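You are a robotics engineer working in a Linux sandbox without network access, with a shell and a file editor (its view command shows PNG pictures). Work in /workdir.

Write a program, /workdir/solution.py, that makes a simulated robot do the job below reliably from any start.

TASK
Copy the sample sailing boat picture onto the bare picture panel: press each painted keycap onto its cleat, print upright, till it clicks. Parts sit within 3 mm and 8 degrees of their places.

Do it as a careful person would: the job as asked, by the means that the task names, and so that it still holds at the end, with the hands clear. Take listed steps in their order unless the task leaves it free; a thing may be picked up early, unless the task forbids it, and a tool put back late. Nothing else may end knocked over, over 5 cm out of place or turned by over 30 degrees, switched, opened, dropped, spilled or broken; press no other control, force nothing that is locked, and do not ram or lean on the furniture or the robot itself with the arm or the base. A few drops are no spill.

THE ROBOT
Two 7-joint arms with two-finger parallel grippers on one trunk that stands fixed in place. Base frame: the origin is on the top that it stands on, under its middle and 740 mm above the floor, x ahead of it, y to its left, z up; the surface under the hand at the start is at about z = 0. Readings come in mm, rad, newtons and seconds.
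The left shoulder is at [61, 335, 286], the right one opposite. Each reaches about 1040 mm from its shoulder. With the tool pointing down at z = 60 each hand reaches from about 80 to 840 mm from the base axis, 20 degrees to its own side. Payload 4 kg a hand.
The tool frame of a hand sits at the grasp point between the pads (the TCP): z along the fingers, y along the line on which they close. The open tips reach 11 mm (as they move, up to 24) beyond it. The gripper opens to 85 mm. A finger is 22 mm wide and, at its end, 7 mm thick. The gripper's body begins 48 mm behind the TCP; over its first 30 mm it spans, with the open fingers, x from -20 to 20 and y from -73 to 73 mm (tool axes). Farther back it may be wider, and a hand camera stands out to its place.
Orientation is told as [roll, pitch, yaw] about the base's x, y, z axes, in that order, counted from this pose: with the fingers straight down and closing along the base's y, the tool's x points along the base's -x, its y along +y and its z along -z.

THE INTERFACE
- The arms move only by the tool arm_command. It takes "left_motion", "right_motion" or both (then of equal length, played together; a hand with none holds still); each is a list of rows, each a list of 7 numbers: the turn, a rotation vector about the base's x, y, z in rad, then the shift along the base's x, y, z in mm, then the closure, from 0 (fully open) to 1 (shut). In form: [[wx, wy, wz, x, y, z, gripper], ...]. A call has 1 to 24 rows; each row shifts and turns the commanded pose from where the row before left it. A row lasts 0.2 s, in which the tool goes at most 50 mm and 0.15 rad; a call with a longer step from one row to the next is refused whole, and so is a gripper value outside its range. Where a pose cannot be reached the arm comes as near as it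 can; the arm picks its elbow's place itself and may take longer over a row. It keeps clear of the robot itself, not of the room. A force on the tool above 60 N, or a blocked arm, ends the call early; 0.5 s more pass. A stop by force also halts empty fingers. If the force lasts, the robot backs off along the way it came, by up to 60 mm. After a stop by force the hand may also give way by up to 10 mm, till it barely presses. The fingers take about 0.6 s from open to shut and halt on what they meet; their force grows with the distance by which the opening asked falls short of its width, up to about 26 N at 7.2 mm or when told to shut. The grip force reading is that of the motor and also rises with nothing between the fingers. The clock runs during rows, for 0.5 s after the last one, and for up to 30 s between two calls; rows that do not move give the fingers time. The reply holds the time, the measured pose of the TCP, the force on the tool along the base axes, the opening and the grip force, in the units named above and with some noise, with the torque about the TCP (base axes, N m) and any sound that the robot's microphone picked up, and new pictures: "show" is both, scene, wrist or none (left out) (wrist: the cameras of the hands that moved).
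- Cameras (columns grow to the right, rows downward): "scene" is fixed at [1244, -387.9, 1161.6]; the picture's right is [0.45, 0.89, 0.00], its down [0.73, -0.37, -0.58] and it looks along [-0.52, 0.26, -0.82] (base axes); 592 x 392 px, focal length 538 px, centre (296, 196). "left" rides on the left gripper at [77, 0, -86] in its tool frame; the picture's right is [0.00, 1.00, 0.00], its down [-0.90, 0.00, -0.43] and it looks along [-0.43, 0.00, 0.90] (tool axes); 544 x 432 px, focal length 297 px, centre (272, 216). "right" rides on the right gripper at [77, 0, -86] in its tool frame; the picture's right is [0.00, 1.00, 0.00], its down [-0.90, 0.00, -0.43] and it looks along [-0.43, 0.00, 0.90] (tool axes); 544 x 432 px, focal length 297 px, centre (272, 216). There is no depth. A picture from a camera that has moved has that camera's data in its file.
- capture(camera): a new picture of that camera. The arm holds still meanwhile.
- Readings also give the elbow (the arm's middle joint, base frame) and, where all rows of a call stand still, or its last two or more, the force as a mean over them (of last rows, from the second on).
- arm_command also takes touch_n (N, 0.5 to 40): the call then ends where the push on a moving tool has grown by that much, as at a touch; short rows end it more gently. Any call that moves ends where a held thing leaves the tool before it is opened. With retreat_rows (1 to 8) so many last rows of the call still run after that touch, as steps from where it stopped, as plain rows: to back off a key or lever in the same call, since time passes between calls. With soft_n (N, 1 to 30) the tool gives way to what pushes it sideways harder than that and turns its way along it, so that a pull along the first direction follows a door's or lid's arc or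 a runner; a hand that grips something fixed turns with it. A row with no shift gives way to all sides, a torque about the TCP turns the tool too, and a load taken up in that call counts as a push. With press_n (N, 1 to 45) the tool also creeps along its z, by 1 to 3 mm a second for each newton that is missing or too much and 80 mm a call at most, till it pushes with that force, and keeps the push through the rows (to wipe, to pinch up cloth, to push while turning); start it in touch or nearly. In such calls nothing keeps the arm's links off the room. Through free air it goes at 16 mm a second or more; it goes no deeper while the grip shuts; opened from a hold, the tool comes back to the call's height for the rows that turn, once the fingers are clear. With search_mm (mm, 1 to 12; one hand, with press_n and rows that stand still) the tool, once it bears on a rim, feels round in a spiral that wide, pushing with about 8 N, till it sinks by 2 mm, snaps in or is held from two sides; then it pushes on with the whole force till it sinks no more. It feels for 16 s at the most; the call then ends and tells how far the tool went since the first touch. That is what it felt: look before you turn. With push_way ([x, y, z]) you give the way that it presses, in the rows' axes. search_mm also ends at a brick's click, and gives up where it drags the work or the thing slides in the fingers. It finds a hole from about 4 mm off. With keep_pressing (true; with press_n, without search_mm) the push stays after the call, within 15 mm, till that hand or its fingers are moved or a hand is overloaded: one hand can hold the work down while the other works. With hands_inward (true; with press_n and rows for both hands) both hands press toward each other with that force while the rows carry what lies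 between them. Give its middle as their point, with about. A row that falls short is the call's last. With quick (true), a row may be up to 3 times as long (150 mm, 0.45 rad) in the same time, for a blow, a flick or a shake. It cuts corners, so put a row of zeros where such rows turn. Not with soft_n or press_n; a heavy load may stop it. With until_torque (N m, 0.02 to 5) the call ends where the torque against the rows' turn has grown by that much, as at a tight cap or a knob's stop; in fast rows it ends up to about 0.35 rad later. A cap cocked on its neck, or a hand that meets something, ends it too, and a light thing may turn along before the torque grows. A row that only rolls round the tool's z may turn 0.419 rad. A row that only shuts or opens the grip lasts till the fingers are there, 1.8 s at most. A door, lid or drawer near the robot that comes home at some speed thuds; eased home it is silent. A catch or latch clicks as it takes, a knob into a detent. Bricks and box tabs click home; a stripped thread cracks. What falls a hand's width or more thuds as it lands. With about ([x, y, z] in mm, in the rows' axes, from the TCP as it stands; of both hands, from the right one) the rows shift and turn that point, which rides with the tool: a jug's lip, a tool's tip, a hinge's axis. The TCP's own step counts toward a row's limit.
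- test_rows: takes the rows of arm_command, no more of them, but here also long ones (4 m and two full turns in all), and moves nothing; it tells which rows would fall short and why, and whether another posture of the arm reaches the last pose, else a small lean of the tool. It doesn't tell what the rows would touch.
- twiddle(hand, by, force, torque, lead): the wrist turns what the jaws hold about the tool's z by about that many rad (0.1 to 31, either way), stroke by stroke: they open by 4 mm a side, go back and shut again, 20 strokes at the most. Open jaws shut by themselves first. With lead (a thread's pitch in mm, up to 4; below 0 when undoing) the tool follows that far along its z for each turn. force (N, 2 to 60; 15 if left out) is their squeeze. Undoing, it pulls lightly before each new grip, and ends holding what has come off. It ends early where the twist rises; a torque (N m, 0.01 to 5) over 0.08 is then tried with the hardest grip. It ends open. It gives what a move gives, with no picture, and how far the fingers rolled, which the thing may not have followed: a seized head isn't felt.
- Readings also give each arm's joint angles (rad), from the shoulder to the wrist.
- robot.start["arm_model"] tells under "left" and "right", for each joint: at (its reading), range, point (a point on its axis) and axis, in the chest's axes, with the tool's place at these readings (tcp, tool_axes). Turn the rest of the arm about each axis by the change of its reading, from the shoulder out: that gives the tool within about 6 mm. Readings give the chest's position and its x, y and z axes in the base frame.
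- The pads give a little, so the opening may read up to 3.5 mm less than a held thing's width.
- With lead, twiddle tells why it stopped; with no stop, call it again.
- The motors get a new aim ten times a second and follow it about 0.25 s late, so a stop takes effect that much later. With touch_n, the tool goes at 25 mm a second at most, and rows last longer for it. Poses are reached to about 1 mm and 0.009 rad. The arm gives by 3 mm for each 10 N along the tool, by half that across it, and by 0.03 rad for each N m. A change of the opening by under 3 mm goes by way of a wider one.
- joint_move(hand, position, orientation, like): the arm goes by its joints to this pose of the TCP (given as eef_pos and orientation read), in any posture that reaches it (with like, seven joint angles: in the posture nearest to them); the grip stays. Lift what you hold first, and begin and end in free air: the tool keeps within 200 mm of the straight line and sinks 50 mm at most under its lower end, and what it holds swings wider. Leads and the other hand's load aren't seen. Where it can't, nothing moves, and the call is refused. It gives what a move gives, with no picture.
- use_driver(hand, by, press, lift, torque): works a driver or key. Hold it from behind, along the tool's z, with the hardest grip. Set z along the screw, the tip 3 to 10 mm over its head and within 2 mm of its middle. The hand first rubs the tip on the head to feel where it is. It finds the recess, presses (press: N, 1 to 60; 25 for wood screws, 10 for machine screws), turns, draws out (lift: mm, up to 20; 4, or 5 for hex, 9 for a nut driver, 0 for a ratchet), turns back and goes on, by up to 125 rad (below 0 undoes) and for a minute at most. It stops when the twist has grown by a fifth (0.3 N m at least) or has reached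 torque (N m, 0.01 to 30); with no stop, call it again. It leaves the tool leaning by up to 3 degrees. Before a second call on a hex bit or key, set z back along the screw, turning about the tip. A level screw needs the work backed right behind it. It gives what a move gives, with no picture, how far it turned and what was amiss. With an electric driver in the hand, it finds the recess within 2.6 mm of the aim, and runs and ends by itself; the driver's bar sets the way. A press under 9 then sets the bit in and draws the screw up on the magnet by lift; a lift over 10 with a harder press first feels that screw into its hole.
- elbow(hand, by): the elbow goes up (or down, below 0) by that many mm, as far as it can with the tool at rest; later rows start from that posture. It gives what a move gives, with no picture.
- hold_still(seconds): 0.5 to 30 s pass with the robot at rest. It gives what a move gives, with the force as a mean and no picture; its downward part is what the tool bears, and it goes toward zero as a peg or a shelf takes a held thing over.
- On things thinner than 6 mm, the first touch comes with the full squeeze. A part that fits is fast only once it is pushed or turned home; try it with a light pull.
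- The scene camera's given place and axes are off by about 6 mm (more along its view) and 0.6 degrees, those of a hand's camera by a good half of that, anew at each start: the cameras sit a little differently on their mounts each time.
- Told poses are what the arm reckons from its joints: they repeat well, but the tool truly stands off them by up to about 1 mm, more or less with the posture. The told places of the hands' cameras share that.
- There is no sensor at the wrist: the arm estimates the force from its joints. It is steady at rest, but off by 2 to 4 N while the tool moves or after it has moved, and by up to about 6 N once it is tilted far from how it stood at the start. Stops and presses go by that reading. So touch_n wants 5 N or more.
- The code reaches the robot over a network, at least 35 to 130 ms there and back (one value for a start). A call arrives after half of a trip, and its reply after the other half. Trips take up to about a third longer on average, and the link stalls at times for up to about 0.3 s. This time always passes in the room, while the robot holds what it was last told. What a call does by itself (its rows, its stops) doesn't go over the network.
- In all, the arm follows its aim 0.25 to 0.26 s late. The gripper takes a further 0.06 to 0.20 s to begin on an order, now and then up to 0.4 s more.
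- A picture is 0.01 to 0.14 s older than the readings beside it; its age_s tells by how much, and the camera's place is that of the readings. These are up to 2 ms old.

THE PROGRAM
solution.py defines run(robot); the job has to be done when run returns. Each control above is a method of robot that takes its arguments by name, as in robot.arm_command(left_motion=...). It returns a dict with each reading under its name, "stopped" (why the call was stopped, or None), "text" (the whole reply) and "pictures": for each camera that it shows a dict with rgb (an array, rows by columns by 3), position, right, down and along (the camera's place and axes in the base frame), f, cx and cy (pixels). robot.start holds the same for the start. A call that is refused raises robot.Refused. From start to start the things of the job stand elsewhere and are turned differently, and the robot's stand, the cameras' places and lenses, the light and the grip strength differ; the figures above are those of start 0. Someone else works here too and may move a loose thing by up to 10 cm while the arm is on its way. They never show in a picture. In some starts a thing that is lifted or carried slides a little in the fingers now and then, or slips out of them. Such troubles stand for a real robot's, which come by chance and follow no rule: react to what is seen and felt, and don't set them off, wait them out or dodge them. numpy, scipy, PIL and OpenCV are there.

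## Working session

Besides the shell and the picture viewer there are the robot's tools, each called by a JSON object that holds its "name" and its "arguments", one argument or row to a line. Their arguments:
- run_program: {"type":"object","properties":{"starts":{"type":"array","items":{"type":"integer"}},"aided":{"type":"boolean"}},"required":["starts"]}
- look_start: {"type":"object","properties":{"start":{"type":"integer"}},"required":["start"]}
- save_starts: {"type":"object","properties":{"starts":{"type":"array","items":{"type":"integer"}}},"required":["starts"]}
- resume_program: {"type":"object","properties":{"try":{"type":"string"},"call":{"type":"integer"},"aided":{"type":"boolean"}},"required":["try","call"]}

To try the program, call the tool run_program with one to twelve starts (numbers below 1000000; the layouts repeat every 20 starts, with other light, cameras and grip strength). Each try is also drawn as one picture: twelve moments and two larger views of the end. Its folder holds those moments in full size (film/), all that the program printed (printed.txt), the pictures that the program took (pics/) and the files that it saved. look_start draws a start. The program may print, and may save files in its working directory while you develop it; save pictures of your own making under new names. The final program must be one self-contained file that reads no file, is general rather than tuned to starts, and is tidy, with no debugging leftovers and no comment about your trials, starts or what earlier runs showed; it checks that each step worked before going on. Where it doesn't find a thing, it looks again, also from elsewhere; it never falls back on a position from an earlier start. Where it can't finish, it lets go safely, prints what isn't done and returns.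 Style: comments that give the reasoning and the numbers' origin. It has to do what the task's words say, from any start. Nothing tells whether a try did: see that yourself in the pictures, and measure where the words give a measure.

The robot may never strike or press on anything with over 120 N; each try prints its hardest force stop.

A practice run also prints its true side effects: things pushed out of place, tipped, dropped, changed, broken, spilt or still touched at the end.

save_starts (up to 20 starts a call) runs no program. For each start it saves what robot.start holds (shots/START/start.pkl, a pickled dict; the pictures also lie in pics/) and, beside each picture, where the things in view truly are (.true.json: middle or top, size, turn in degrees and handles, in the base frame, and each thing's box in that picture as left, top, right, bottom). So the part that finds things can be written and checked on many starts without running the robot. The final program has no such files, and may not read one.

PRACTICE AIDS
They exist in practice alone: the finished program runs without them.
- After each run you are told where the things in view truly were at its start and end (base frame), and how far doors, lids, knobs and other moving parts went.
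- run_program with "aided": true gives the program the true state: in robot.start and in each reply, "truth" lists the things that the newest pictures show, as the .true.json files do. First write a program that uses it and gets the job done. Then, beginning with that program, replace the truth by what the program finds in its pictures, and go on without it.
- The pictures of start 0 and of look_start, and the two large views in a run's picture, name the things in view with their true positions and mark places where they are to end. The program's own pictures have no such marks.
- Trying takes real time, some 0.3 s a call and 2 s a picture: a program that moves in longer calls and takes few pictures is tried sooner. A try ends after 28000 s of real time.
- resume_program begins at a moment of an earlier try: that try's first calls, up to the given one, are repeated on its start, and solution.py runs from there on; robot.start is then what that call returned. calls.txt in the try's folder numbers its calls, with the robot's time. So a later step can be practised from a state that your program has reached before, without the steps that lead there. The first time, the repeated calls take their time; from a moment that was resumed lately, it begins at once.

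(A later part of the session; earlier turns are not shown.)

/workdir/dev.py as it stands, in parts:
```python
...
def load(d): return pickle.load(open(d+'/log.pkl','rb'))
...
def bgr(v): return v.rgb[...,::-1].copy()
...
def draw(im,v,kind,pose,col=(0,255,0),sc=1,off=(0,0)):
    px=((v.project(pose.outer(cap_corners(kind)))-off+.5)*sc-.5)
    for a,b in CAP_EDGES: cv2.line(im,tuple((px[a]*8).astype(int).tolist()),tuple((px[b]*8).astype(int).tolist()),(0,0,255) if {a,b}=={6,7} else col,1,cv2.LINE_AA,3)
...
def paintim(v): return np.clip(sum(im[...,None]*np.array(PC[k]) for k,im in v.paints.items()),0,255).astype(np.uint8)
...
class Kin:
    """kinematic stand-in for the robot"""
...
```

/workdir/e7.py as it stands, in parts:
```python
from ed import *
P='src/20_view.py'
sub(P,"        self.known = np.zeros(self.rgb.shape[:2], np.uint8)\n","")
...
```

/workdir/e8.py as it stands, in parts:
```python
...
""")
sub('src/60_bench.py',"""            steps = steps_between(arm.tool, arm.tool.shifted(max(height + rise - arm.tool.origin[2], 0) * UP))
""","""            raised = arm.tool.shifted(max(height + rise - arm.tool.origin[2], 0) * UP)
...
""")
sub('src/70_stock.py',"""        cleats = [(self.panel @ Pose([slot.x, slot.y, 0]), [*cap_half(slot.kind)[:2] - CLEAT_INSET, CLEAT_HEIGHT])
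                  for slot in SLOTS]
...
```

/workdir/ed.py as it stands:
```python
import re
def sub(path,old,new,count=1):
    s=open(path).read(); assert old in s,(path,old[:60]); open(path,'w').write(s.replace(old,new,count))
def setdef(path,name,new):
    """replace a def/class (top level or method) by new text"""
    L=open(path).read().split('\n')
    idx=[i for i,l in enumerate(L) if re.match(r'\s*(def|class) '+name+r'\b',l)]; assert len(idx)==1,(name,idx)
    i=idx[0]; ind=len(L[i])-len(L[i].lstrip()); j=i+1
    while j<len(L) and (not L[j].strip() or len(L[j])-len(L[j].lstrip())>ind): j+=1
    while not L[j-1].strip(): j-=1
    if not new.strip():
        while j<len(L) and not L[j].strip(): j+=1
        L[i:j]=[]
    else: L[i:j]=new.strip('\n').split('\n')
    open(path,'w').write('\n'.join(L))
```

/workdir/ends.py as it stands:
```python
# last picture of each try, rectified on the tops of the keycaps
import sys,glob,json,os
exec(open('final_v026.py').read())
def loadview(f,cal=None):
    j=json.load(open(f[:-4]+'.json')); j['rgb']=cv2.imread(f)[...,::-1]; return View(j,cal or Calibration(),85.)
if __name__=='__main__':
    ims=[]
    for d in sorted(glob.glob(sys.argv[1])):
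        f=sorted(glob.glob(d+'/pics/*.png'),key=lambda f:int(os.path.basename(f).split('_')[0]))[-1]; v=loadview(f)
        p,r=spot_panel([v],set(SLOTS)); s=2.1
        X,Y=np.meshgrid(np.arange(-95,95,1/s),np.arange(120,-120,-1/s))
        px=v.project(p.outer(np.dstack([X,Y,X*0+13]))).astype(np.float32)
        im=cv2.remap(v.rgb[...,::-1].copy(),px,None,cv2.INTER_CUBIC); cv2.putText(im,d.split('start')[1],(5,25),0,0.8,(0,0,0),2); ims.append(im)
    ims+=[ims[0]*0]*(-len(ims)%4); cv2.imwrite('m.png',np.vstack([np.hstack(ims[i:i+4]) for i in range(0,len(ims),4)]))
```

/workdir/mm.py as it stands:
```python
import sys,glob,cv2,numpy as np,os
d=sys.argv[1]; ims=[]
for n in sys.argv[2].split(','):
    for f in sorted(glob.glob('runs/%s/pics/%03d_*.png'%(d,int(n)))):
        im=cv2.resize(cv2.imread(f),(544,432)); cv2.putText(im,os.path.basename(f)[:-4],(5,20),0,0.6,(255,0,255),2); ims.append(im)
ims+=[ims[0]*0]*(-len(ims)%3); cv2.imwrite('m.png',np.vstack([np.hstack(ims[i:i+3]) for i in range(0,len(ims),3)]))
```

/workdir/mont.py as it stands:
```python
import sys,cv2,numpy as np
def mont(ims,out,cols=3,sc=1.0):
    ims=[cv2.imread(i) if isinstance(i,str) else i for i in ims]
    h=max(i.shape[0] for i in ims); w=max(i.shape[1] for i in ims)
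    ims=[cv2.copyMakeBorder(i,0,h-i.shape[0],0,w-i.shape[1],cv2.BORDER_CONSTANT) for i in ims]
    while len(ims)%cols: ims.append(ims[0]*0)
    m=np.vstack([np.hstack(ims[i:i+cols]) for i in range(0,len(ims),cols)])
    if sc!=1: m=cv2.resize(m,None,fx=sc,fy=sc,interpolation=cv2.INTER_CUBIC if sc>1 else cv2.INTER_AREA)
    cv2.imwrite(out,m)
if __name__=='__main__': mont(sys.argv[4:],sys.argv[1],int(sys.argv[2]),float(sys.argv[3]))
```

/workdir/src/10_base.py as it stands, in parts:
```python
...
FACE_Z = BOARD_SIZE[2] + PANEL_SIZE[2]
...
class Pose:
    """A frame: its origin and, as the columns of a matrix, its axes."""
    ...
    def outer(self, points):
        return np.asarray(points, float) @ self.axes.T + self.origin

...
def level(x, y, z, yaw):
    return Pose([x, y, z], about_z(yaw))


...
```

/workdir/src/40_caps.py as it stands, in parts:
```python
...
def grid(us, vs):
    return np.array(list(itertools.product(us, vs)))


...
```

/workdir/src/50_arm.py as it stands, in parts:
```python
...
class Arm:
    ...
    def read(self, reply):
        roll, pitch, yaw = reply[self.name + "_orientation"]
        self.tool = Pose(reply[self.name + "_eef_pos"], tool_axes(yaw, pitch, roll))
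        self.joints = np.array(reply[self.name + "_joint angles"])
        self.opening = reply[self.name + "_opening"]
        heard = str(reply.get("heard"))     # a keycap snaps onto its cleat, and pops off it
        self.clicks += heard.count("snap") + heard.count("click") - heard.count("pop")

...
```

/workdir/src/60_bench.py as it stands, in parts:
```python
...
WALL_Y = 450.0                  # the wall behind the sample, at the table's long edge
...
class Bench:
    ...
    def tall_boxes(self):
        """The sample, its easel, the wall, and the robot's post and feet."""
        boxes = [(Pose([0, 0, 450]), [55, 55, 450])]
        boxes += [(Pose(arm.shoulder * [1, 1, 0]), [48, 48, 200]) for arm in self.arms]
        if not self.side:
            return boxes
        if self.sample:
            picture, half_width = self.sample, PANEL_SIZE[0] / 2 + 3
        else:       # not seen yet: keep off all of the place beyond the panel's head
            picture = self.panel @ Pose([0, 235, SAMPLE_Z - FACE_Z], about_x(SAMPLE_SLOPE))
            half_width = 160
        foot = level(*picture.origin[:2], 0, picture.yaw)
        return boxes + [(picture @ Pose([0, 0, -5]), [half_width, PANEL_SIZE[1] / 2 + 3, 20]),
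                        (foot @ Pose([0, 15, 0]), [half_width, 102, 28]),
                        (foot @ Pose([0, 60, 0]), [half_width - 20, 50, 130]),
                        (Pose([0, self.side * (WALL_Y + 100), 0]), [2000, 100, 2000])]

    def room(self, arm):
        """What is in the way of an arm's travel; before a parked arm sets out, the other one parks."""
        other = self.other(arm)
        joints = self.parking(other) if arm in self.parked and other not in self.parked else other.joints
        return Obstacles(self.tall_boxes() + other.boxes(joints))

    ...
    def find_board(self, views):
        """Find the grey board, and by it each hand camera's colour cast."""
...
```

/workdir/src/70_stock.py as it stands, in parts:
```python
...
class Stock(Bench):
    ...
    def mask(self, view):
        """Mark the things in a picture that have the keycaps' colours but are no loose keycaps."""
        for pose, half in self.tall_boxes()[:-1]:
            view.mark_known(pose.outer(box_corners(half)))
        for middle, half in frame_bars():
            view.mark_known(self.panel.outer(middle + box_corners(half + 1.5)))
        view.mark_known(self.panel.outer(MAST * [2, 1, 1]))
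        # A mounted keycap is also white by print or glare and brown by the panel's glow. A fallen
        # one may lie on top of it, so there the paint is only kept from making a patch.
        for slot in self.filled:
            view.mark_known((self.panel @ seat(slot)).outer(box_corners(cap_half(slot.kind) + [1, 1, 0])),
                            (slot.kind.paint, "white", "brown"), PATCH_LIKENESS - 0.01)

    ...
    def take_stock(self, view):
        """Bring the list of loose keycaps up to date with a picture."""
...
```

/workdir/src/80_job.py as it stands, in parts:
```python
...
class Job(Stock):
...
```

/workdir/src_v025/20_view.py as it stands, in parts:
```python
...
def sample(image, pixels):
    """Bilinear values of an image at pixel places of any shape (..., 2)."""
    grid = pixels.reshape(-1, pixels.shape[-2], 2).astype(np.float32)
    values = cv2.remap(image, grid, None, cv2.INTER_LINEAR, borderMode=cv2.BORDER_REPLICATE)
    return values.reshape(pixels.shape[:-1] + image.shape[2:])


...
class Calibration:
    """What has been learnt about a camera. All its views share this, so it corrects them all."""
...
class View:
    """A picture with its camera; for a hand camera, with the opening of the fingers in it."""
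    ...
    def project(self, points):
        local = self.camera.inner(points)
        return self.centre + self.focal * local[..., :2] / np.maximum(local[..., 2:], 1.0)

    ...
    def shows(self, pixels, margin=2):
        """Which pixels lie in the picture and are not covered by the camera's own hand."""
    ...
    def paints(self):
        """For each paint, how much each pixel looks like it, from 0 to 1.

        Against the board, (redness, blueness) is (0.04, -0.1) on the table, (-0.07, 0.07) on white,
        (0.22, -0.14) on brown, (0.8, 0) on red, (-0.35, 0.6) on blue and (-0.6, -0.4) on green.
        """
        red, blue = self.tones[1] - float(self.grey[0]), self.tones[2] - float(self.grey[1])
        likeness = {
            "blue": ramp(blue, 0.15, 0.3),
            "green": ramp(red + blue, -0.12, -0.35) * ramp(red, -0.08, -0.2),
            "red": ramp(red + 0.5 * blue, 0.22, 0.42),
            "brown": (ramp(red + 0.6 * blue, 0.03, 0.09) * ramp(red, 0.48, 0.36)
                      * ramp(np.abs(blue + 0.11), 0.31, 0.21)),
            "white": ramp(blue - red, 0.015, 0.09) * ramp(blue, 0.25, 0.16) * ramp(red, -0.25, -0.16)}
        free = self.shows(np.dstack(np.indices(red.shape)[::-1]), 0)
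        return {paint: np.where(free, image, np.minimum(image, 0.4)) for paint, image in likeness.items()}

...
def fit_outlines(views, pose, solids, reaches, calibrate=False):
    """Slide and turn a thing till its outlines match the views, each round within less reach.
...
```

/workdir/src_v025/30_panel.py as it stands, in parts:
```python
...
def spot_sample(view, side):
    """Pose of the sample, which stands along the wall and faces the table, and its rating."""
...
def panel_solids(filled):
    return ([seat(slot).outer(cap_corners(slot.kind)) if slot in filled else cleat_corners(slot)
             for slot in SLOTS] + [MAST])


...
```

View /workdir/m.png

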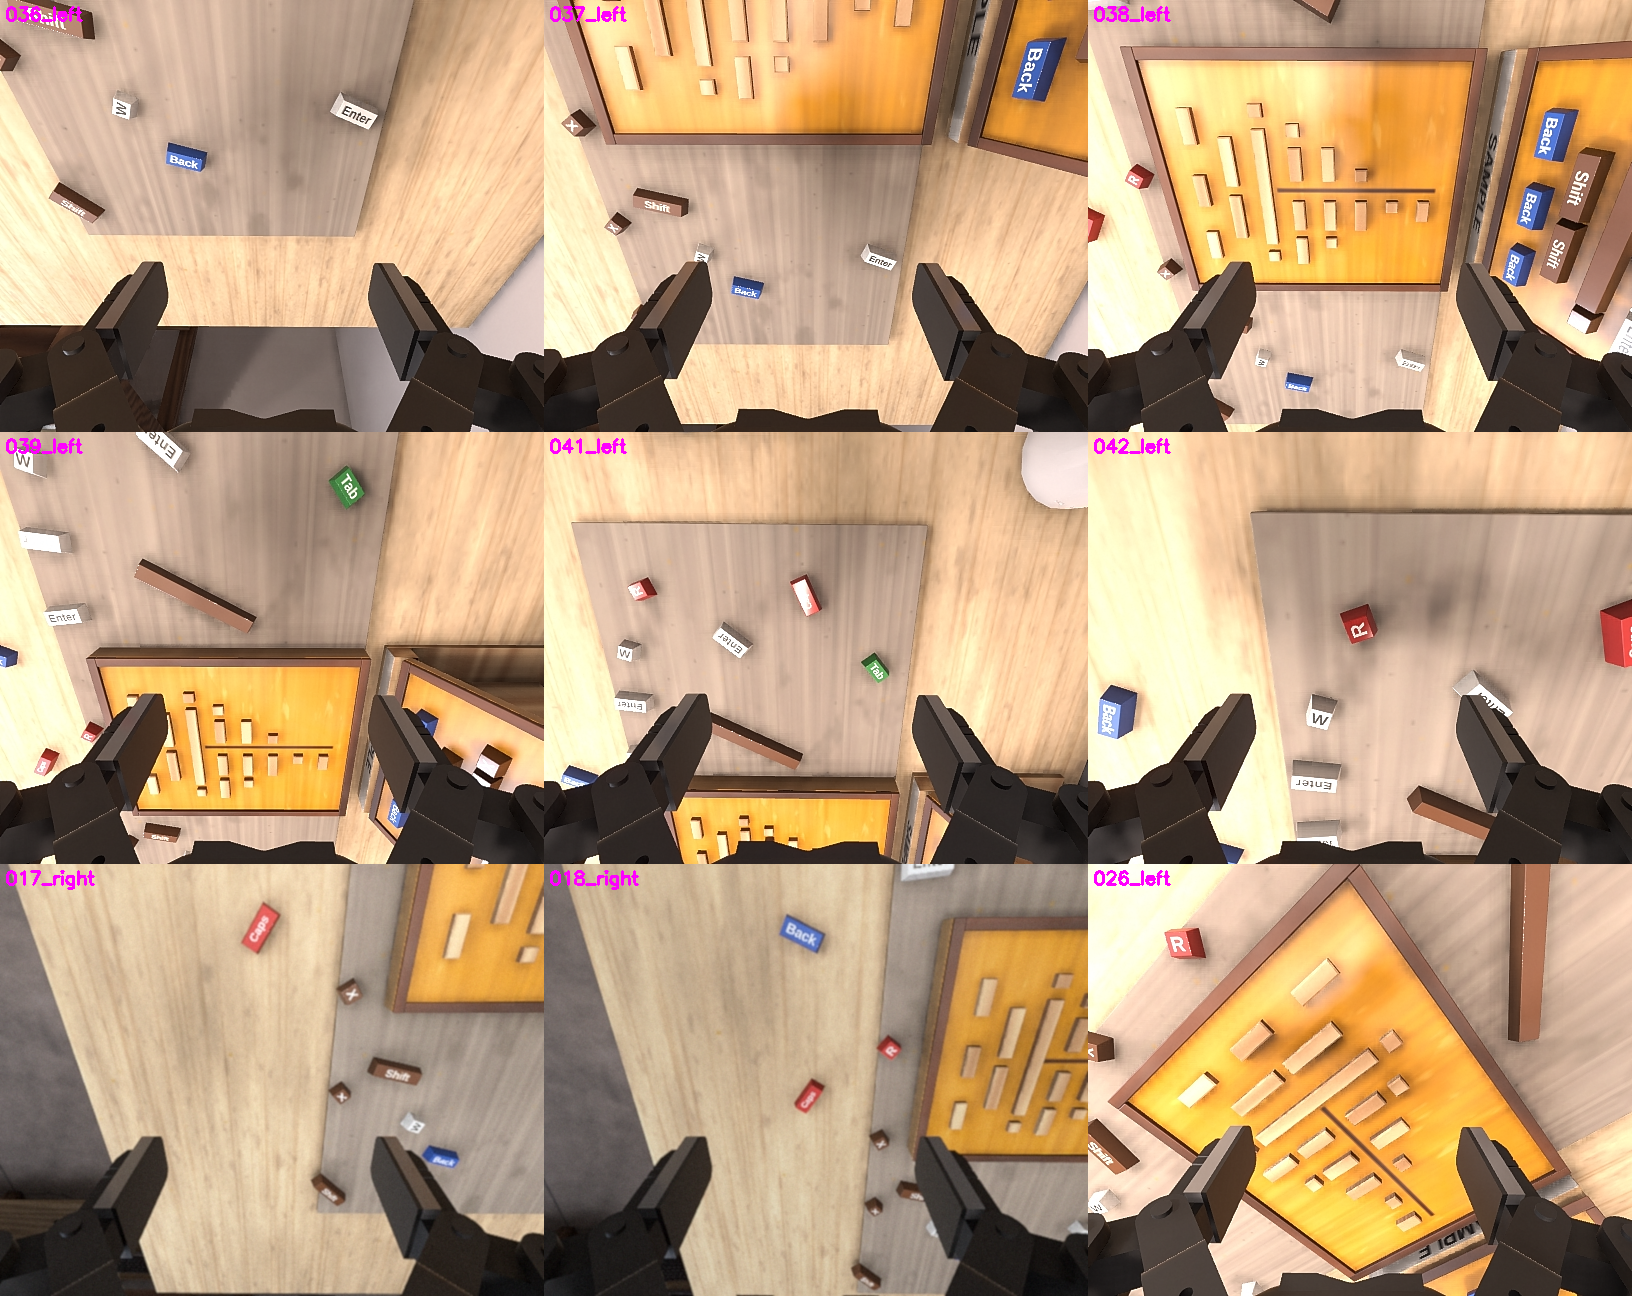

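{"name": "save_starts", "arguments": {
  "starts": [1000,1001,1002,1003,1004,1005,1006,1007,1008,1009,1010,1011,1012,1013,1014,1015,1016,1017,1018,1019]
}}

```text
shots/1000: start.pkl, pics/000_scene.true.json, pics/000_right.true.json, pics/000_left.true.json
shots/1001: start.pkl, pics/000_scene.true.json, pics/000_right.true.json, pics/000_left.true.json
shots/1002: start.pkl, pics/000_scene.true.json, pics/000_right.true.json, pics/000_left.true.json
shots/1003: start.pkl, pics/000_scene.true.json, pics/000_right.true.json, pics/000_left.true.json
shots/1004: start.pkl, pics/000_scene.true.json, pics/000_right.true.json, pics/000_left.true.json
shots/1005: start.pkl, pics/000_scene.true.json, pics/000_right.true.json, pics/000_left.true.json
shots/1006: start.pkl, pics/000_scene.true.json, pics/000_right.true.json, pics/000_left.true.json
shots/1007: start.pkl, pics/000_scene.true.json, pics/000_right.true.json, pics/000_left.true.json
shots/1008: start.pkl, pics/000_scene.true.json, pics/000_right.true.json, pics/000_left.true.json
shots/1009: start.pkl, pics/000_scene.true.json, pics/000_right.true.json, pics/000_left.true.json
shots/1010: start.pkl, pics/000_scene.true.json, pics/000_right.true.json, pics/000_left.true.json
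shots/1011: start.pkl, pics/000_scene.true.json, pics/000_right.true.json, pics/000_left.true.json
shots/1012: start.pkl, pics/000_scene.true.json, pics/000_right.true.json, pics/000_left.true.json
shots/1013: start.pkl, pics/000_scene.true.json, pics/000_right.true.json, pics/000_left.true.json
shots/1014: start.pkl, pics/000_scene.true.json, pics/000_right.true.json, pics/000_left.true.json
shots/1015: start.pkl, pics/000_scene.true.json, pics/000_right.true.json, pics/000_left.true.json
shots/1016: start.pkl, pics/000_scene.true.json, pics/000_right.true.json, pics/000_left.true.json
shots/1017: start.pkl, pics/000_scene.true.json, pics/000_right.true.json, pics/000_left.true.json
shots/1018: start.pkl, pics/000_scene.true.json, pics/000_right.true.json, pics/000_left.true.json
shots/1019: start.pkl, pics/000_scene.true.json, pics/000_right.true.json, pics/000_left.true.json
```

```bash
cd /workdir && cat dev.py
```

```text
import pickle,time,json,glob,sys
from mont import mont
exec(''.join(open(f).read() for f in sorted(glob.glob('src/*.py'))))
np.set_printoptions(precision=2,suppress=True,linewidth=200)
def load(d): return pickle.load(open(d+'/log.pkl','rb'))
def pics(L,tag,mounts=None,hand=None):
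    mounts=mounts or {'left':np.zeros(6),'right':np.zeros(6)}
    return [View(p,mkcal(mounts,k),r[k+'_opening']) for t,n,kw,r,dt in L if t==tag for k,p in r.get('pictures',{}).items() if k!='scene' and hand in(None,k)]
def bgr(v): return v.rgb[...,::-1].copy()
DS=['runs/005_start15','runs/006_start3']+sorted(glob.glob('runs/007_*'))
def true_panel(L):
    t=L[0][3]['truth'][0]; return level(*t['centre'][:2],FACE_Z,np.radians(t['yaw']))
def calib(L):
    M={'left':np.zeros(6),'right':np.zeros(6)}; out={}
    for h in M:
        V=pics(L,'cal',M,h)+pics(L,'sweep',M,h)[1:3]
        out[h]=fit_outlines(V,true_panel(L),panel_solids(()),(9,6,4,2,2),True)+(V,)
    return M,out
import os
def scene(d):
    """log, mounts, panel, sample, board"""
    L=load(d); f=d+'/geo.pkl'
    if not os.path.exists(f):
        M,out=calib(L); P=out['left'][0]; side=1 if np.cos(P.yaw)>0 else -1
        S,r=spot_sample(pics(L,'sample',M)[-1],side)
        B,q=spot_board(pics(L,'sweep',M),P,side)
        pickle.dump((M,[(x.origin,x.axes) for x in (P,S,B)],q),open(f,'wb'))
    M,G,q=pickle.load(open(f,'rb'))
    return (L,M,*[Pose(*g) for g in G])
TK=[BACK]*3+[SHIFT]*2+[SPACE]+[KEY_X]*2+[ENTER]*2+[CAPS,KEY_R,ENTER,KEY_W,CAPS]
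def flat_pose(t):
    c=np.array(t['centre'],float); c[2]=6.5 if c[2]<11 else 15.5
    return Pose(c,about_z(np.radians(t['yaw'])))

def mkcal(M,k):
    c=Calibration(); c.mount=M[k]; c.grey=GREY.setdefault((id(M),k),np.zeros(2)); KEEP.append(M); return c
GREY={}; KEEP=[]
def draw(im,v,kind,pose,col=(0,255,0),sc=1,off=(0,0)):
    px=((v.project(pose.outer(cap_corners(kind)))-off+.5)*sc-.5)
    for a,b in CAP_EDGES: cv2.line(im,tuple((px[a]*8).astype(int).tolist()),tuple((px[b]*8).astype(int).tolist()),(0,0,255) if {a,b}=={6,7} else col,1,cv2.LINE_AA,3)
def crop(v,kind,pose,txt='',r=50,out=150):
    c=v.project(pose.origin).round().astype(int); off=c-r; sc=out/(2*r)
    im=cv2.resize(cv2.getRectSubPix(bgr(v),(2*r,2*r),(float(c[0])-.5,float(c[1])-.5)),(out,out),interpolation=cv2.INTER_CUBIC)
    if kind: draw(im,v,kind,pose,sc=sc,off=off)
    cv2.putText(im,txt,(2,12),0,.42,(0,0,0),3); cv2.putText(im,txt,(2,12),0,.42,(255,255,255),1); return im
PC=dict(blue=(255,0,0),green=(0,255,0),red=(0,0,255),brown=(0,140,200),white=(255,255,255))
def paintim(v): return np.clip(sum(im[...,None]*np.array(PC[k]) for k,im in v.paints.items()),0,255).astype(np.uint8)
def setgrey(L,M,P,B):
    rnd=np.random.default_rng(0)
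    for h in M:
        V=pics(L,'sweep',M,h); pts=B.outer(np.c_[rnd.uniform(-1,1,(2000,2))*[390,150],np.zeros(2000)]); pts=pts[np.abs(P.inner(pts)[:,0])>170]
        V[0].grey[:]=np.median(np.vstack([sample(np.dstack(v.tones[1:]),px)[v.shows(px)] for v in V for px in [v.project(pts)]]),0)
def heldview(o):
    c=Calibration(); c.mount,c.grey=o['cal']; v=View(o['pic'],c,o['op']); T=Pose(*o['T']); P=Pose(*o['panel'])
    a=np.arcsin(np.radians(o['zx'])); z=np.array([np.sin(a),0,-np.cos(a)]); y=np.array([0,np.sign(T.axes[:,1]@P.axes[:,1]),0])
    return v,KINDS[o['k']],T,Pose(o['prior'],np.c_[np.cross(y,z),y,z])
class Kin:
    """kinematic stand-in for the robot"""
    class Refused(Exception): pass
    def __init__(s,start): s.start=start; s.t=0; s.swings=0
    def reply(s):
        r=dict(stopped=None,pictures={})
        for a in s.arms:
            T=s.T[a.name]; r[a.name+'_eef_pos']=T.origin; r[a.name+'_orientation']=tool_angles(T.axes)[::-1]; r[a.name+'_joint angles']=s.q[a.name]; r[a.name+'_opening']=85
            C=T@Pose(CAMERA,np.array([[0,1,0],[-.9,0,-.43],[-.43,0,.9]]).T)
            r['pictures'][a.name]=dict(rgb=np.zeros((432,544,3)),position=C.origin,right=C.axes[:,0],down=C.axes[:,1],along=C.axes[:,2],f=297,cx=272,cy=216)
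        return r
    def arm_command(s,**kw):
        a=[a for a in s.arms if a.name+'_motion' in kw][0]; T,q=s.T[a.name],s.q[a.name]
        for r in kw[a.name+'_motion']:
            assert length(r[3:6])<50 and (length(r[:3])<.15), r
            T=Pose(T.origin+r[3:6],turn(r[:3])@T.axes); s.t+=.2
            for _ in range(3): q=q+a.step_toward(q,T)
        s.T[a.name],s.q[a.name]=T,q; s.t+=.6; return s.reply()
    def joint_move(s,hand,position,orientation,like):
        s.t+=1+3*np.abs(s.q[hand]-like).max(); s.swings+=1
        s.q[hand]=np.array(like); s.T[hand]=Pose(position,tool_axes(*orientation[::-1])); return s.reply()
_C={}
def restore(d,n):
    if d not in _C: _C.clear(); _C[d]=load(d),pickle.load(open(d+'/state.pkl','rb'))
    L,S=_C[d]; st=[s for s in S if s['n']<=n][-1]; k=Kin(L[0][3]); j=Job(k); k.arms=j.arms
    j.panel,j.board,j.sample=[st[x] and Pose(*st[x]) for x in ('panel','board','sample')]; j.side=st['side']; j.filled={SLOTS[i] for i in st['filled']}
    j.loose=[Cap(KINDS[c],Pose(*p),r) for c,p,r in st['loose']]; j.parked={a for a in j.arms if a.name in st['parked']}
    for a in j.arms: a.read(L[n][3]); a.calibration.mount[:],a.calibration.grey[:]=st['cal'][a.name]
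    k.T={a.name:a.tool for a in j.arms}; k.q={a.name:a.joints for a in j.arms}
    return j,L
def viewat(j,L,n):
    r=L[n][3]; a=[a for a in j.arms if a.name in r['pictures']][0]; return View(r['pictures'][a.name],a.calibration,r[a.name+'_opening'])
_S0=[]
def case(c):
    if not _S0: _S0.append(pickle.load(open('shots/0/start.pkl','rb')))
    j=Job(Kin(_S0[0])); st=c['st']
    j.panel,j.board,j.sample=[Pose(*st[x]) for x in ('panel','board','sample')]; j.side=st['side']; j.filled={SLOTS[i] for i in st['filled']}
    V=[]
    for pic,m,g,op in c['V']:
        k=Calibration(); k.mount[:]=m; k.grey[:]=g; V.append(View(pic,k,op)); j.mask(V[-1])
    kind=[k for k in KINDS if k.name==c['name']][0]
    e=V[0].project(c['p']); B=sorted((b for b in find_blobs(V[0]) if b.paint==kind.paint and length(b.pixel-e)<40+cap_half(kind)[0]),key=lambda b:length(b.pixel-e))
    return j,V,kind,B[0].pixel if B else e
```

```bash
cd /workdir && cat > t42.py <<'EOF'
# exposure of the hand cameras at the start
exec(open('dev.py').read())
R=[]; seen=set()
for d in sorted(glob.glob('shots/*'))+sorted(glob.glob('runs/*')):
    s=int(d.replace('_start','/').split('/')[-1])
    if s in seen or not os.path.exists(d+'/pics/000_left.png'): continue
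    seen.add(s); S=pickle.load(open('shots/%d/start.pkl'%(s%20),'rb')); t=json.load(open('shots/%d/pics/000_scene.true.json'%(s%20)))
    t=t[0] if isinstance(t,list) else list(t.values())[0][0]
    P=level(*t['centre'][:2],9,np.radians(t['yaw']))
    for h in ('left','right'):
        p=json.load(open(d+'/pics/000_%s.json'%h)); p['rgb']=cv2.imread(d+'/pics/000_%s.png'%h)[...,::-1]; v=View(p,Calibration(),85.)
        g=grid(np.linspace(-370,370,60),np.linspace(-120,100,20)); g=g[np.abs(g[:,0])>150]; px=v.project(P.outer(np.c_[g,0*g[:,0]])); ok=v.shows(px)
        if ok.sum()<30: continue
        b=np.median(sample(v.rgb,px)[ok],0); R.append((b.mean(),s,h,b,(v.rgb[:240,:,0]>=250).mean(),(v.rgb[:240,:,1]>=250).mean(),d.startswith('runs')))
R.sort(key=lambda r:-r[0]); print(len(R),np.percentile([r[0] for r in R],[0,5,25,50,75,95,100]))
for r in R[:12]+R[-5:]: print(r[1],r[2],r[3],'clipR %.2f clipG %.2f'%r[4:6],r[6])
print('by clip'); 
for r in sorted(R,key=lambda r:-r[4])[:12]: print(r[1],r[2],r[3],'clipR %.2f clipG %.2f'%r[4:6],r[6])
EOF
python t42.py
```

```text
Traceback (most recent call last):
  File "/workdir/t42.py", line 8, in <module>
    t=t[0] if isinstance(t,list) else list(t.values())[0][0]
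                                      ~~~~~~~~~~~~~~~~~~~^^^
TypeError: 'float' object is not subscriptable
```

```bash
cd /workdir && head -c 500 shots/0/pics/000_scene.true.json; sed -i "s/t=t\[0\] if isinstance(t,list) else list(t.values())\[0\]\[0\]/t=[x for x in t.values() if isinstance(x,list)][0][0]/" t42.py; python t42.py
```

```text
{"time_s": 0.0, "things": [{"name": "bare picture panel", "centre": [520.0, 70.0, 23.0], "size": [230.0, 276.0, 28.0], "yaw": 0.0, "tilt": 0, "foot_top_z": [9.0, 37.0], "box": [262, 132, 397, 238]}, {"name": "wide painted keycap", "centre": [587.0, -102.0, 16.0], "size": [37.0, 18.0, 13.0], "yaw": 38.0, "tilt": 0, "foot_top_z": [9.0, 22.0], "box": [272, 222, 288, 234]}, {"name": "wide painted keycap", "centre": [174.0, 55.0, 16.0], "size": [37.0, 18.0, 13.0], "yaw": 75.0, "tilt": 0, "foot_top_z"143 [112.33 120.07 132.67 147.   156.83 171.93 205.  ]
110 left [234. 202. 179.] clipR 0.32 clipG 0.10 True
37 right [228. 204. 180.] clipR 0.48 clipG 0.06 True
1012 left [220. 198. 178.] clipR 0.24 clipG 0.09 False
63 left [197. 185. 168.] clipR 0.11 clipG 0.02 True
1002 right [193. 176. 157.] clipR 0.11 clipG 0.01 False
33 right [190.  174.  157.5] clipR 0.12 clipG 0.00 True
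31 left [191. 173. 156.] clipR 0.13 clipG 0.00 True
22 right [187. 173. 156.] clipR 0.16 clipG 0.02 True
1002 left [186. 171. 157.] clipR 0.20 clipG 0.00 False
1010 left [183. 173. 158.] clipR 0.04 clipG 0.00 False
65 right [190. 169. 150.] clipR 0.29 clipG 0.01 True
51 left [186. 163. 151.] clipR 0.00 clipG 0.00 True
22 left [130. 117. 102.] clipR 0.00 clipG 0.00 True
108 left [130.  117.  101.5] clipR 0.00 clipG 0.00 True
67 left [120. 117. 111.] clipR 0.00 clipG 0.00 True
1008 left [118.5 112.  108. ] clipR 0.00 clipG 0.00 False
1005 right [119. 113. 105.] clipR 0.00 clipG 0.00 False
by clip
37 right [228. 204. 180.] clipR 0.48 clipG 0.06 True
110 left [234. 202. 179.] clipR 0.32 clipG 0.10 True
65 right [190. 169. 150.] clipR 0.29 clipG 0.01 True
1012 left [220. 198. 178.] clipR 0.24 clipG 0.09 False
1002 left [186. 171. 157.] clipR 0.20 clipG 0.00 False
22 right [187. 173. 156.] clipR 0.16 clipG 0.02 True
1006 right [174. 153. 131.] clipR 0.16 clipG 0.00 False
10 left [175. 159. 143.] clipR 0.15 clipG 0.00 False
31 left [191. 173. 156.] clipR 0.13 clipG 0.00 True
33 right [190.  174.  157.5] clipR 0.12 clipG 0.00 True
1 left [179. 159. 140.] clipR 0.12 clipG 0.00 False
18 left [178. 162. 143.] clipR 0.11 clipG 0.01 False
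```

```bash
cd /workdir && cat >> dev.py <<'EOF'
def frompics(d):
    """a job with its bearings, from the pictures of a run that kept no log; gives it and a view loader"""
    s=int(d.split('start')[1]); j=Job(Kin(pickle.load(open('shots/%d/start.pkl'%(s%20),'rb'))))
    F={int(os.path.basename(f).split('_')[0]):f for f in glob.glob(d+'/pics/*.png')}; del F[0]; N=sorted(F)
    def view(n,op=85.):
        p=json.load(open(F[n][:-4]+'.json')); p['rgb']=cv2.imread(F[n])[...,::-1]
        return View(p,j.arms['right' in F[n]].calibration,op)
    t=json.load(open('shots/%d/pics/000_scene.true.json'%(s%20)))['things'][0]; j.panel=level(*t['centre'][:2],FACE_Z,np.radians(t['yaw']))
    j.side=1 if np.cos(j.panel.yaw)>0 else -1; j.sample=spot_sample(view(N[0]),j.side)[0]; W=[]
    for k in (1,10):
        V=[view(n) for n in N[k:k+9]]; j.panel,_=fit_outlines(V[:4]+V[5:8],j.panel,panel_solids(()),(9,6,4,2,2),True); W+=N[k+4:k+9]
    j.find_board([view(n) for n in W])
    return j,view,W,N
EOF
cat > t43.py <<'EOF'
exec(open('dev.py').read())
j,view,W,N=frompics('runs/'+sys.argv[1]); print([a.calibration.grey for a in j.arms]); ims=[]
for n in W+[int(x) for x in sys.argv[2:]]:
    old=list(j.loose); v=view(n); t0=time.time(); j.take_stock(v)
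    new=[c for c in j.loose if not any(c is o for o in old)]
    print(n,'%.0fs'%(time.time()-t0),[(c.kind.name,c.pose.origin.round(),round(np.degrees(c.pose.tilt)),round(c.rating,2)) for c in new if c.kind.paint in('white','green')])
    if (v.rgb[...,1]>250).mean()>0.02:
        im=bgr(v)
        for c in j.loose: draw(im,v,c.kind,c.pose)
        ims+=[im,paintim(v)]
print(len(j.loose)); ims=ims[:12]; ims+=[ims[0]*0]*(-len(ims)%4); cv2.imwrite('m.png',cv2.resize(np.vstack([np.hstack(ims[i:i+4]) for i in range(0,len(ims),4)]),None,fx=.8,fy=.8,interpolation=cv2.INTER_AREA))
EOF
python t43.py 026_start110 42
```

```text
[array([ 0.14, -0.11]), array([ 0.08, -0.08])]
15 5s [('white W', array([765., -15.,  16.]), 0, np.float64(0.73))]
17 1s []
18 4s [('white Enter', array([369., -86.,  16.]), 0, np.float64(0.78))]
19 2s [('white Enter', array([301., -85.,  16.]), 0, np.float64(0.72)), ('white W', array([242., -78.,  16.]), 0, np.float64(0.79)), ('white Enter', array([230.,  28.,  16.]), 0, np.float64(0.81))]
23 1s []
36 13s [('white W', array([762., -15.,  16.]), 0, np.float64(0.52)), ('white Enter', array([766., 181.,  16.]), 0, np.float64(0.74))]
37 5s []
38 11s [('white Enter', array([ 521., -140.,    8.]), 100, np.float64(0.45))]
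39 2s [('green Tab', array([257., 172.,  16.]), 0, np.float64(0.79)), ('white Enter', array([367., -88.,  16.]), 0, np.float64(0.6)), ('white W', array([240., -80.,  16.]), 0, np.float64(0.49))]
41 2s [('white Enter', array([227.,  26.,  16.]), 0, np.float64(0.63))]
42 2s [('white Enter', array([299., -87.,  16.]), 0, np.float64(0.48)), ('white Enter', array([ 199., -161.,    6.]), 180, np.float64(0.44))]
21
```

View /workdir/m.png

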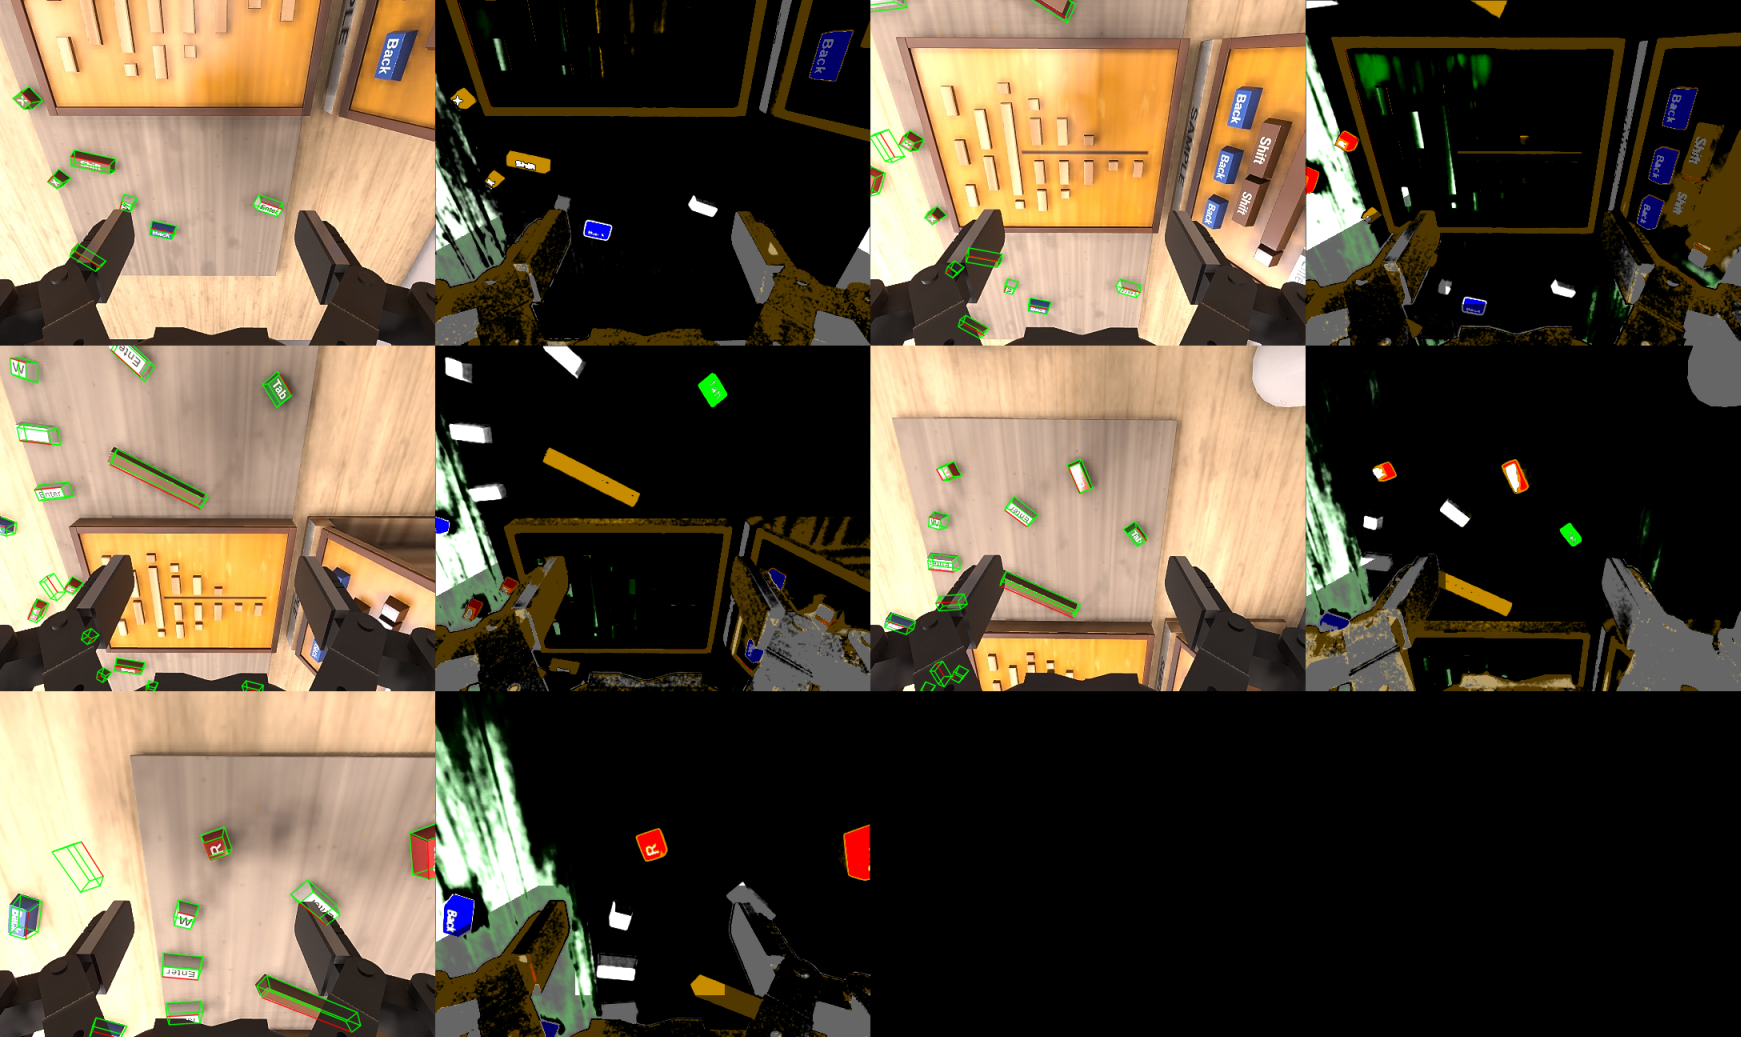

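```bash
cd /workdir && cat > e9.py <<'EOF'
exec(open('ed.py').read())
sub('src/20_view.py',"""        likeness = {
""","""        # In a bright picture red clips first, which would make wood pass for white. There its
        # share is judged by the blue, as it goes with that on wood and on white alike.
        red = np.where(self.rgb[..., 0] > 247, np.maximum(red, -0.5 * blue), red)
        likeness = {
""")
EOF
python e9.py; python t43.py 026_start110 42
```

```text
[array([ 0.14, -0.11]), array([ 0.08, -0.08])]
15 5s [('white W', array([765., -15.,  16.]), 0, np.float64(0.73))]
17 1s []
18 3s [('white Enter', array([369., -86.,  16.]), 0, np.float64(0.78))]
19 2s [('white Enter', array([301., -85.,  16.]), 0, np.float64(0.72)), ('white W', array([242., -78.,  16.]), 0, np.float64(0.79)), ('white Enter', array([230.,  28.,  16.]), 0, np.float64(0.81))]
23 0s []
36 2s [('white W', array([762., -15.,  16.]), 0, np.float64(0.52)), ('white Enter', array([766., 181.,  16.]), 0, np.float64(0.74))]
37 3s []
38 2s []
39 2s [('green Tab', array([256., 172.,  16.]), 0, np.float64(0.78)), ('white Enter', array([367., -88.,  16.]), 0, np.float64(0.6)), ('white W', array([240., -80.,  16.]), 0, np.float64(0.49))]
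41 1s [('white Enter', array([227.,  26.,  16.]), 0, np.float64(0.63))]
42 0s [('white Enter', array([299., -87.,  16.]), 0, np.float64(0.48))]
19
```

View /workdir/m.png

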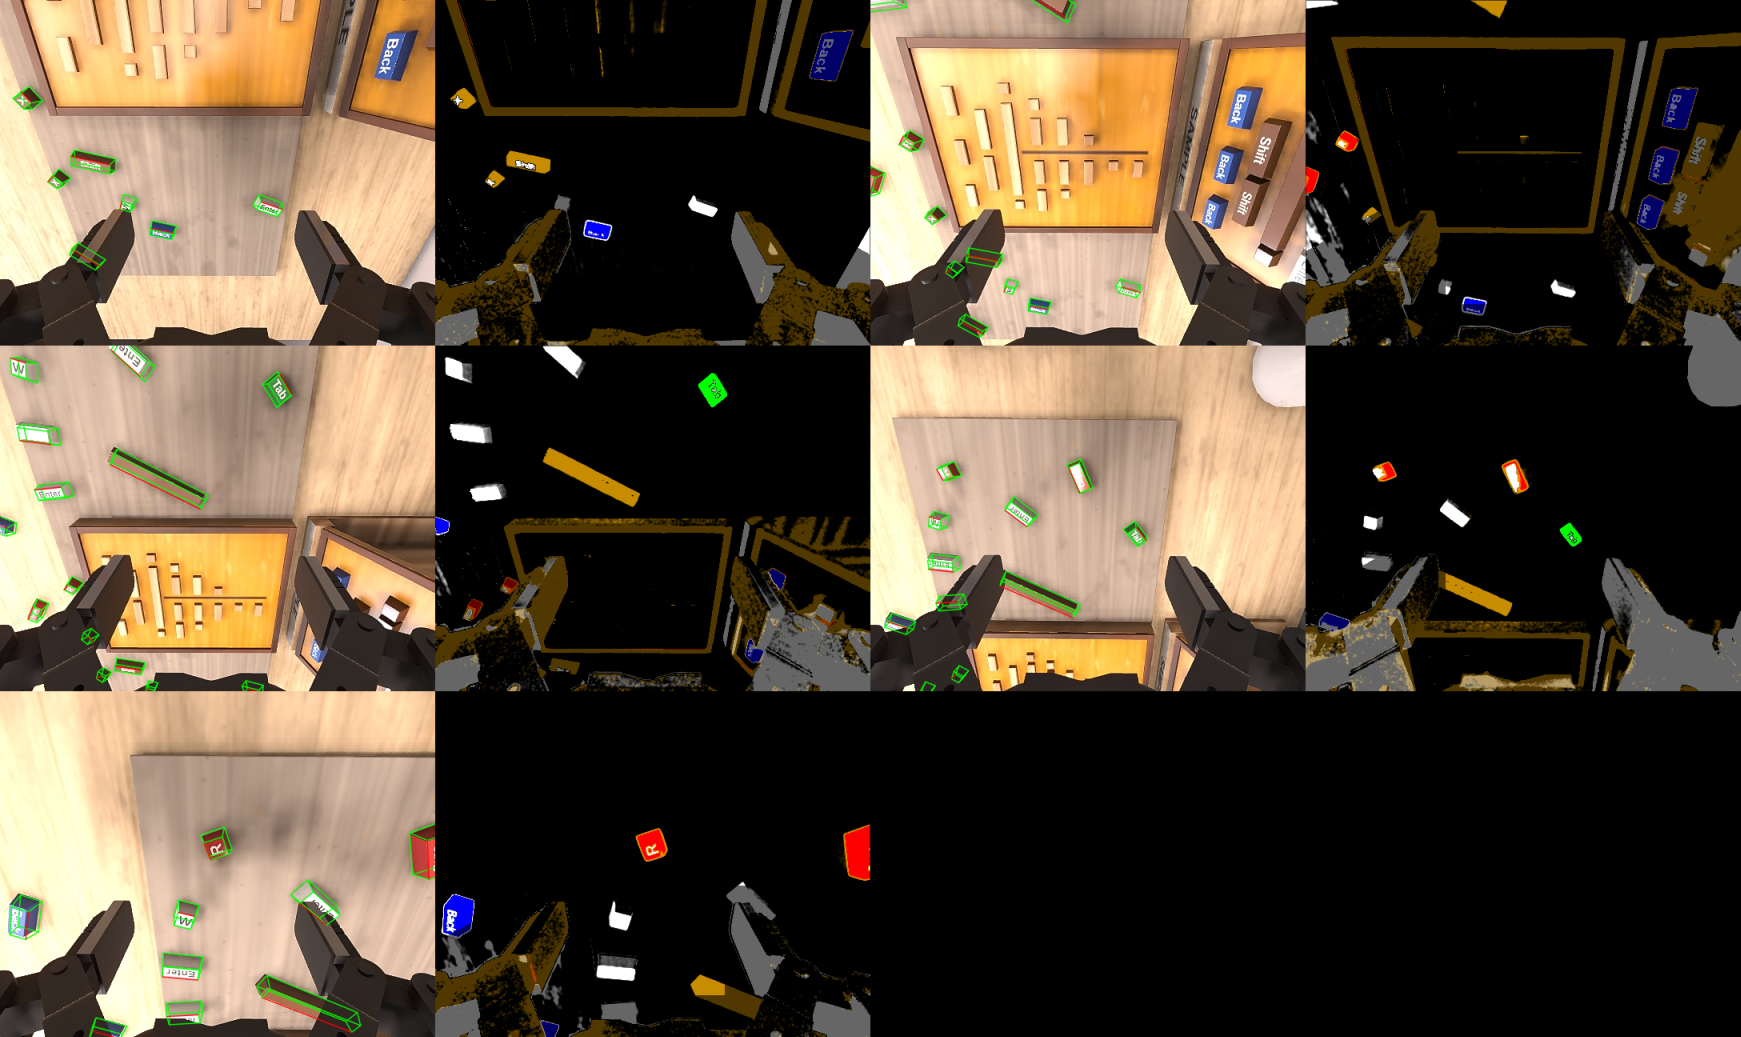

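```bash
cd /workdir && cat > e10.py <<'EOF'
exec(open('ed.py').read())
sub('src/60_bench.py',"(Pose([0, self.side * (WALL_Y + 100), 0]), [2000, 100, 2000])]","(Pose([500, self.side * (WALL_Y + 100), 700]), [1000, 100, 700])]")
sub('src/70_stock.py',"self.tall_boxes()[:-1]","self.tall_boxes()")
EOF
python e10.py
grep -v 'arm_command$' runs/026_start108/calls.txt | head -20; python - <<'EOF'
import glob,json,os
d='runs/026_start108'
print(' '.join('%s%s'%(os.path.basename(f)[:5].replace('_',''),[round(x) for x in json.load(open(f))['position']]) for f in sorted(glob.glob(d+'/pics/*.json'))[22:]).replace(', ',','))
EOF
```

```text
290 711.3 s joint_move
455 1129.3 s joint_move
464 1151.9 s joint_move
490 1211.5 s joint_move
491 1216.0 s joint_move
500 1239.2 s joint_move
042r[323,-106,172] 046r[383,-164,172] 047r[446,-147,171] 054r[660,-55,170] 065r[660,-56,206] 068r[349,57,172] 070r[290,116,172] 071r[214,72,171] 079r[553,-86,170] 091r[552,-85,206] 092r[356,208,163] 093r[297,266,163] 095r[225,230,162] 101r[523,-28,170] 113r[522,-27,206] 114r[117,78,172] 115r[179,20,172] 117r[116,33,171] 123r[480,3,171] 134r[479,3,206] 135r[307,51,173] 139r[367,-9,172] 140r[443,39,171] 148r[425,-57,169] 163r[427,-56,207] 164r[300,175,163] 165r[338,102,163] 171r[387,-57,170] 183r[388,-56,207] 184r[388,156,162] 185r[408,223,162] 190r[662,32,171] 203r[663,31,206] 205l[201,-221,172] 207l[164,-165,171] 213l[535,-26,170] 224l[533,-25,206] 225l[262,-110,172] 226l[252,-166,172] 232l[424,3,171] 243l[424,3,207] 244l[509,171,162] 249l[530,237,163] 258l[450,31,170] 268l[450,30,207] 269l[577,204,162] 270l[615,130,163] 277l[629,-55,171] 289l[628,-55,206] 290l[814,158,163] 292l[754,99,163] 293l[654,126,146] 299l[598,-82,152] 311l[579,-84,206] 313r[798,-200,172] 314r[789,-132,185] 319r[471,-27,185] 331r[452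,-28,206] 332r[670,-31,154] 336l[778,-30,192] 346l[533,196,165] 347l[532,197,163] 348l[582,264,163] 349l[515,332,162] 357l[432,-173,170] 367l[431,-170,206] 368l[748,16,164] 371l[700,98,139] 385l[472,230,164] 386l[473,232,163] 390l[491,326,162] 398l[466,-112,171] 410l[466,-113,205] 411l[751,79,136] 415l[785,183,98] 424l[536,313,163] 425l[536,313,163] 426l[599,240,162] 432l[587,-142,170] 443l[588,-141,207] 444l[568,126,164] 445l[505,190,162] 447r[377,145,129] 457r[650,-84,155] 465r[654,-85,148] 476r[357,54,178] 477r[614,-88,269] 479r[353,55,172] 480r[295,114,172] 481r[371,56,172] 486r[631,-84,170] 497r[631,-84,206] 498r[830,-73,200] 499r[777,-15,180] 500r[830,-74,190] 514r[279,110,171] 515r[280,110,173] 518r[372,83,171] 523r[582,-114,170] 535r[582,-113,206] 536r[854,-119,200] 537r[803,-60,179] 538r[864,-99,194] 550r[355,33,172] 551r[354,32,172] 552r[322,110,173] 556r[229,85,171] 562r[549,31,172] 572r[550,31,206] 573r[588,-71,317]
```

```bash
cd /workdir && python mm.py 026_start108 444,445,447,457,465,476
```

```text
(no output)
```

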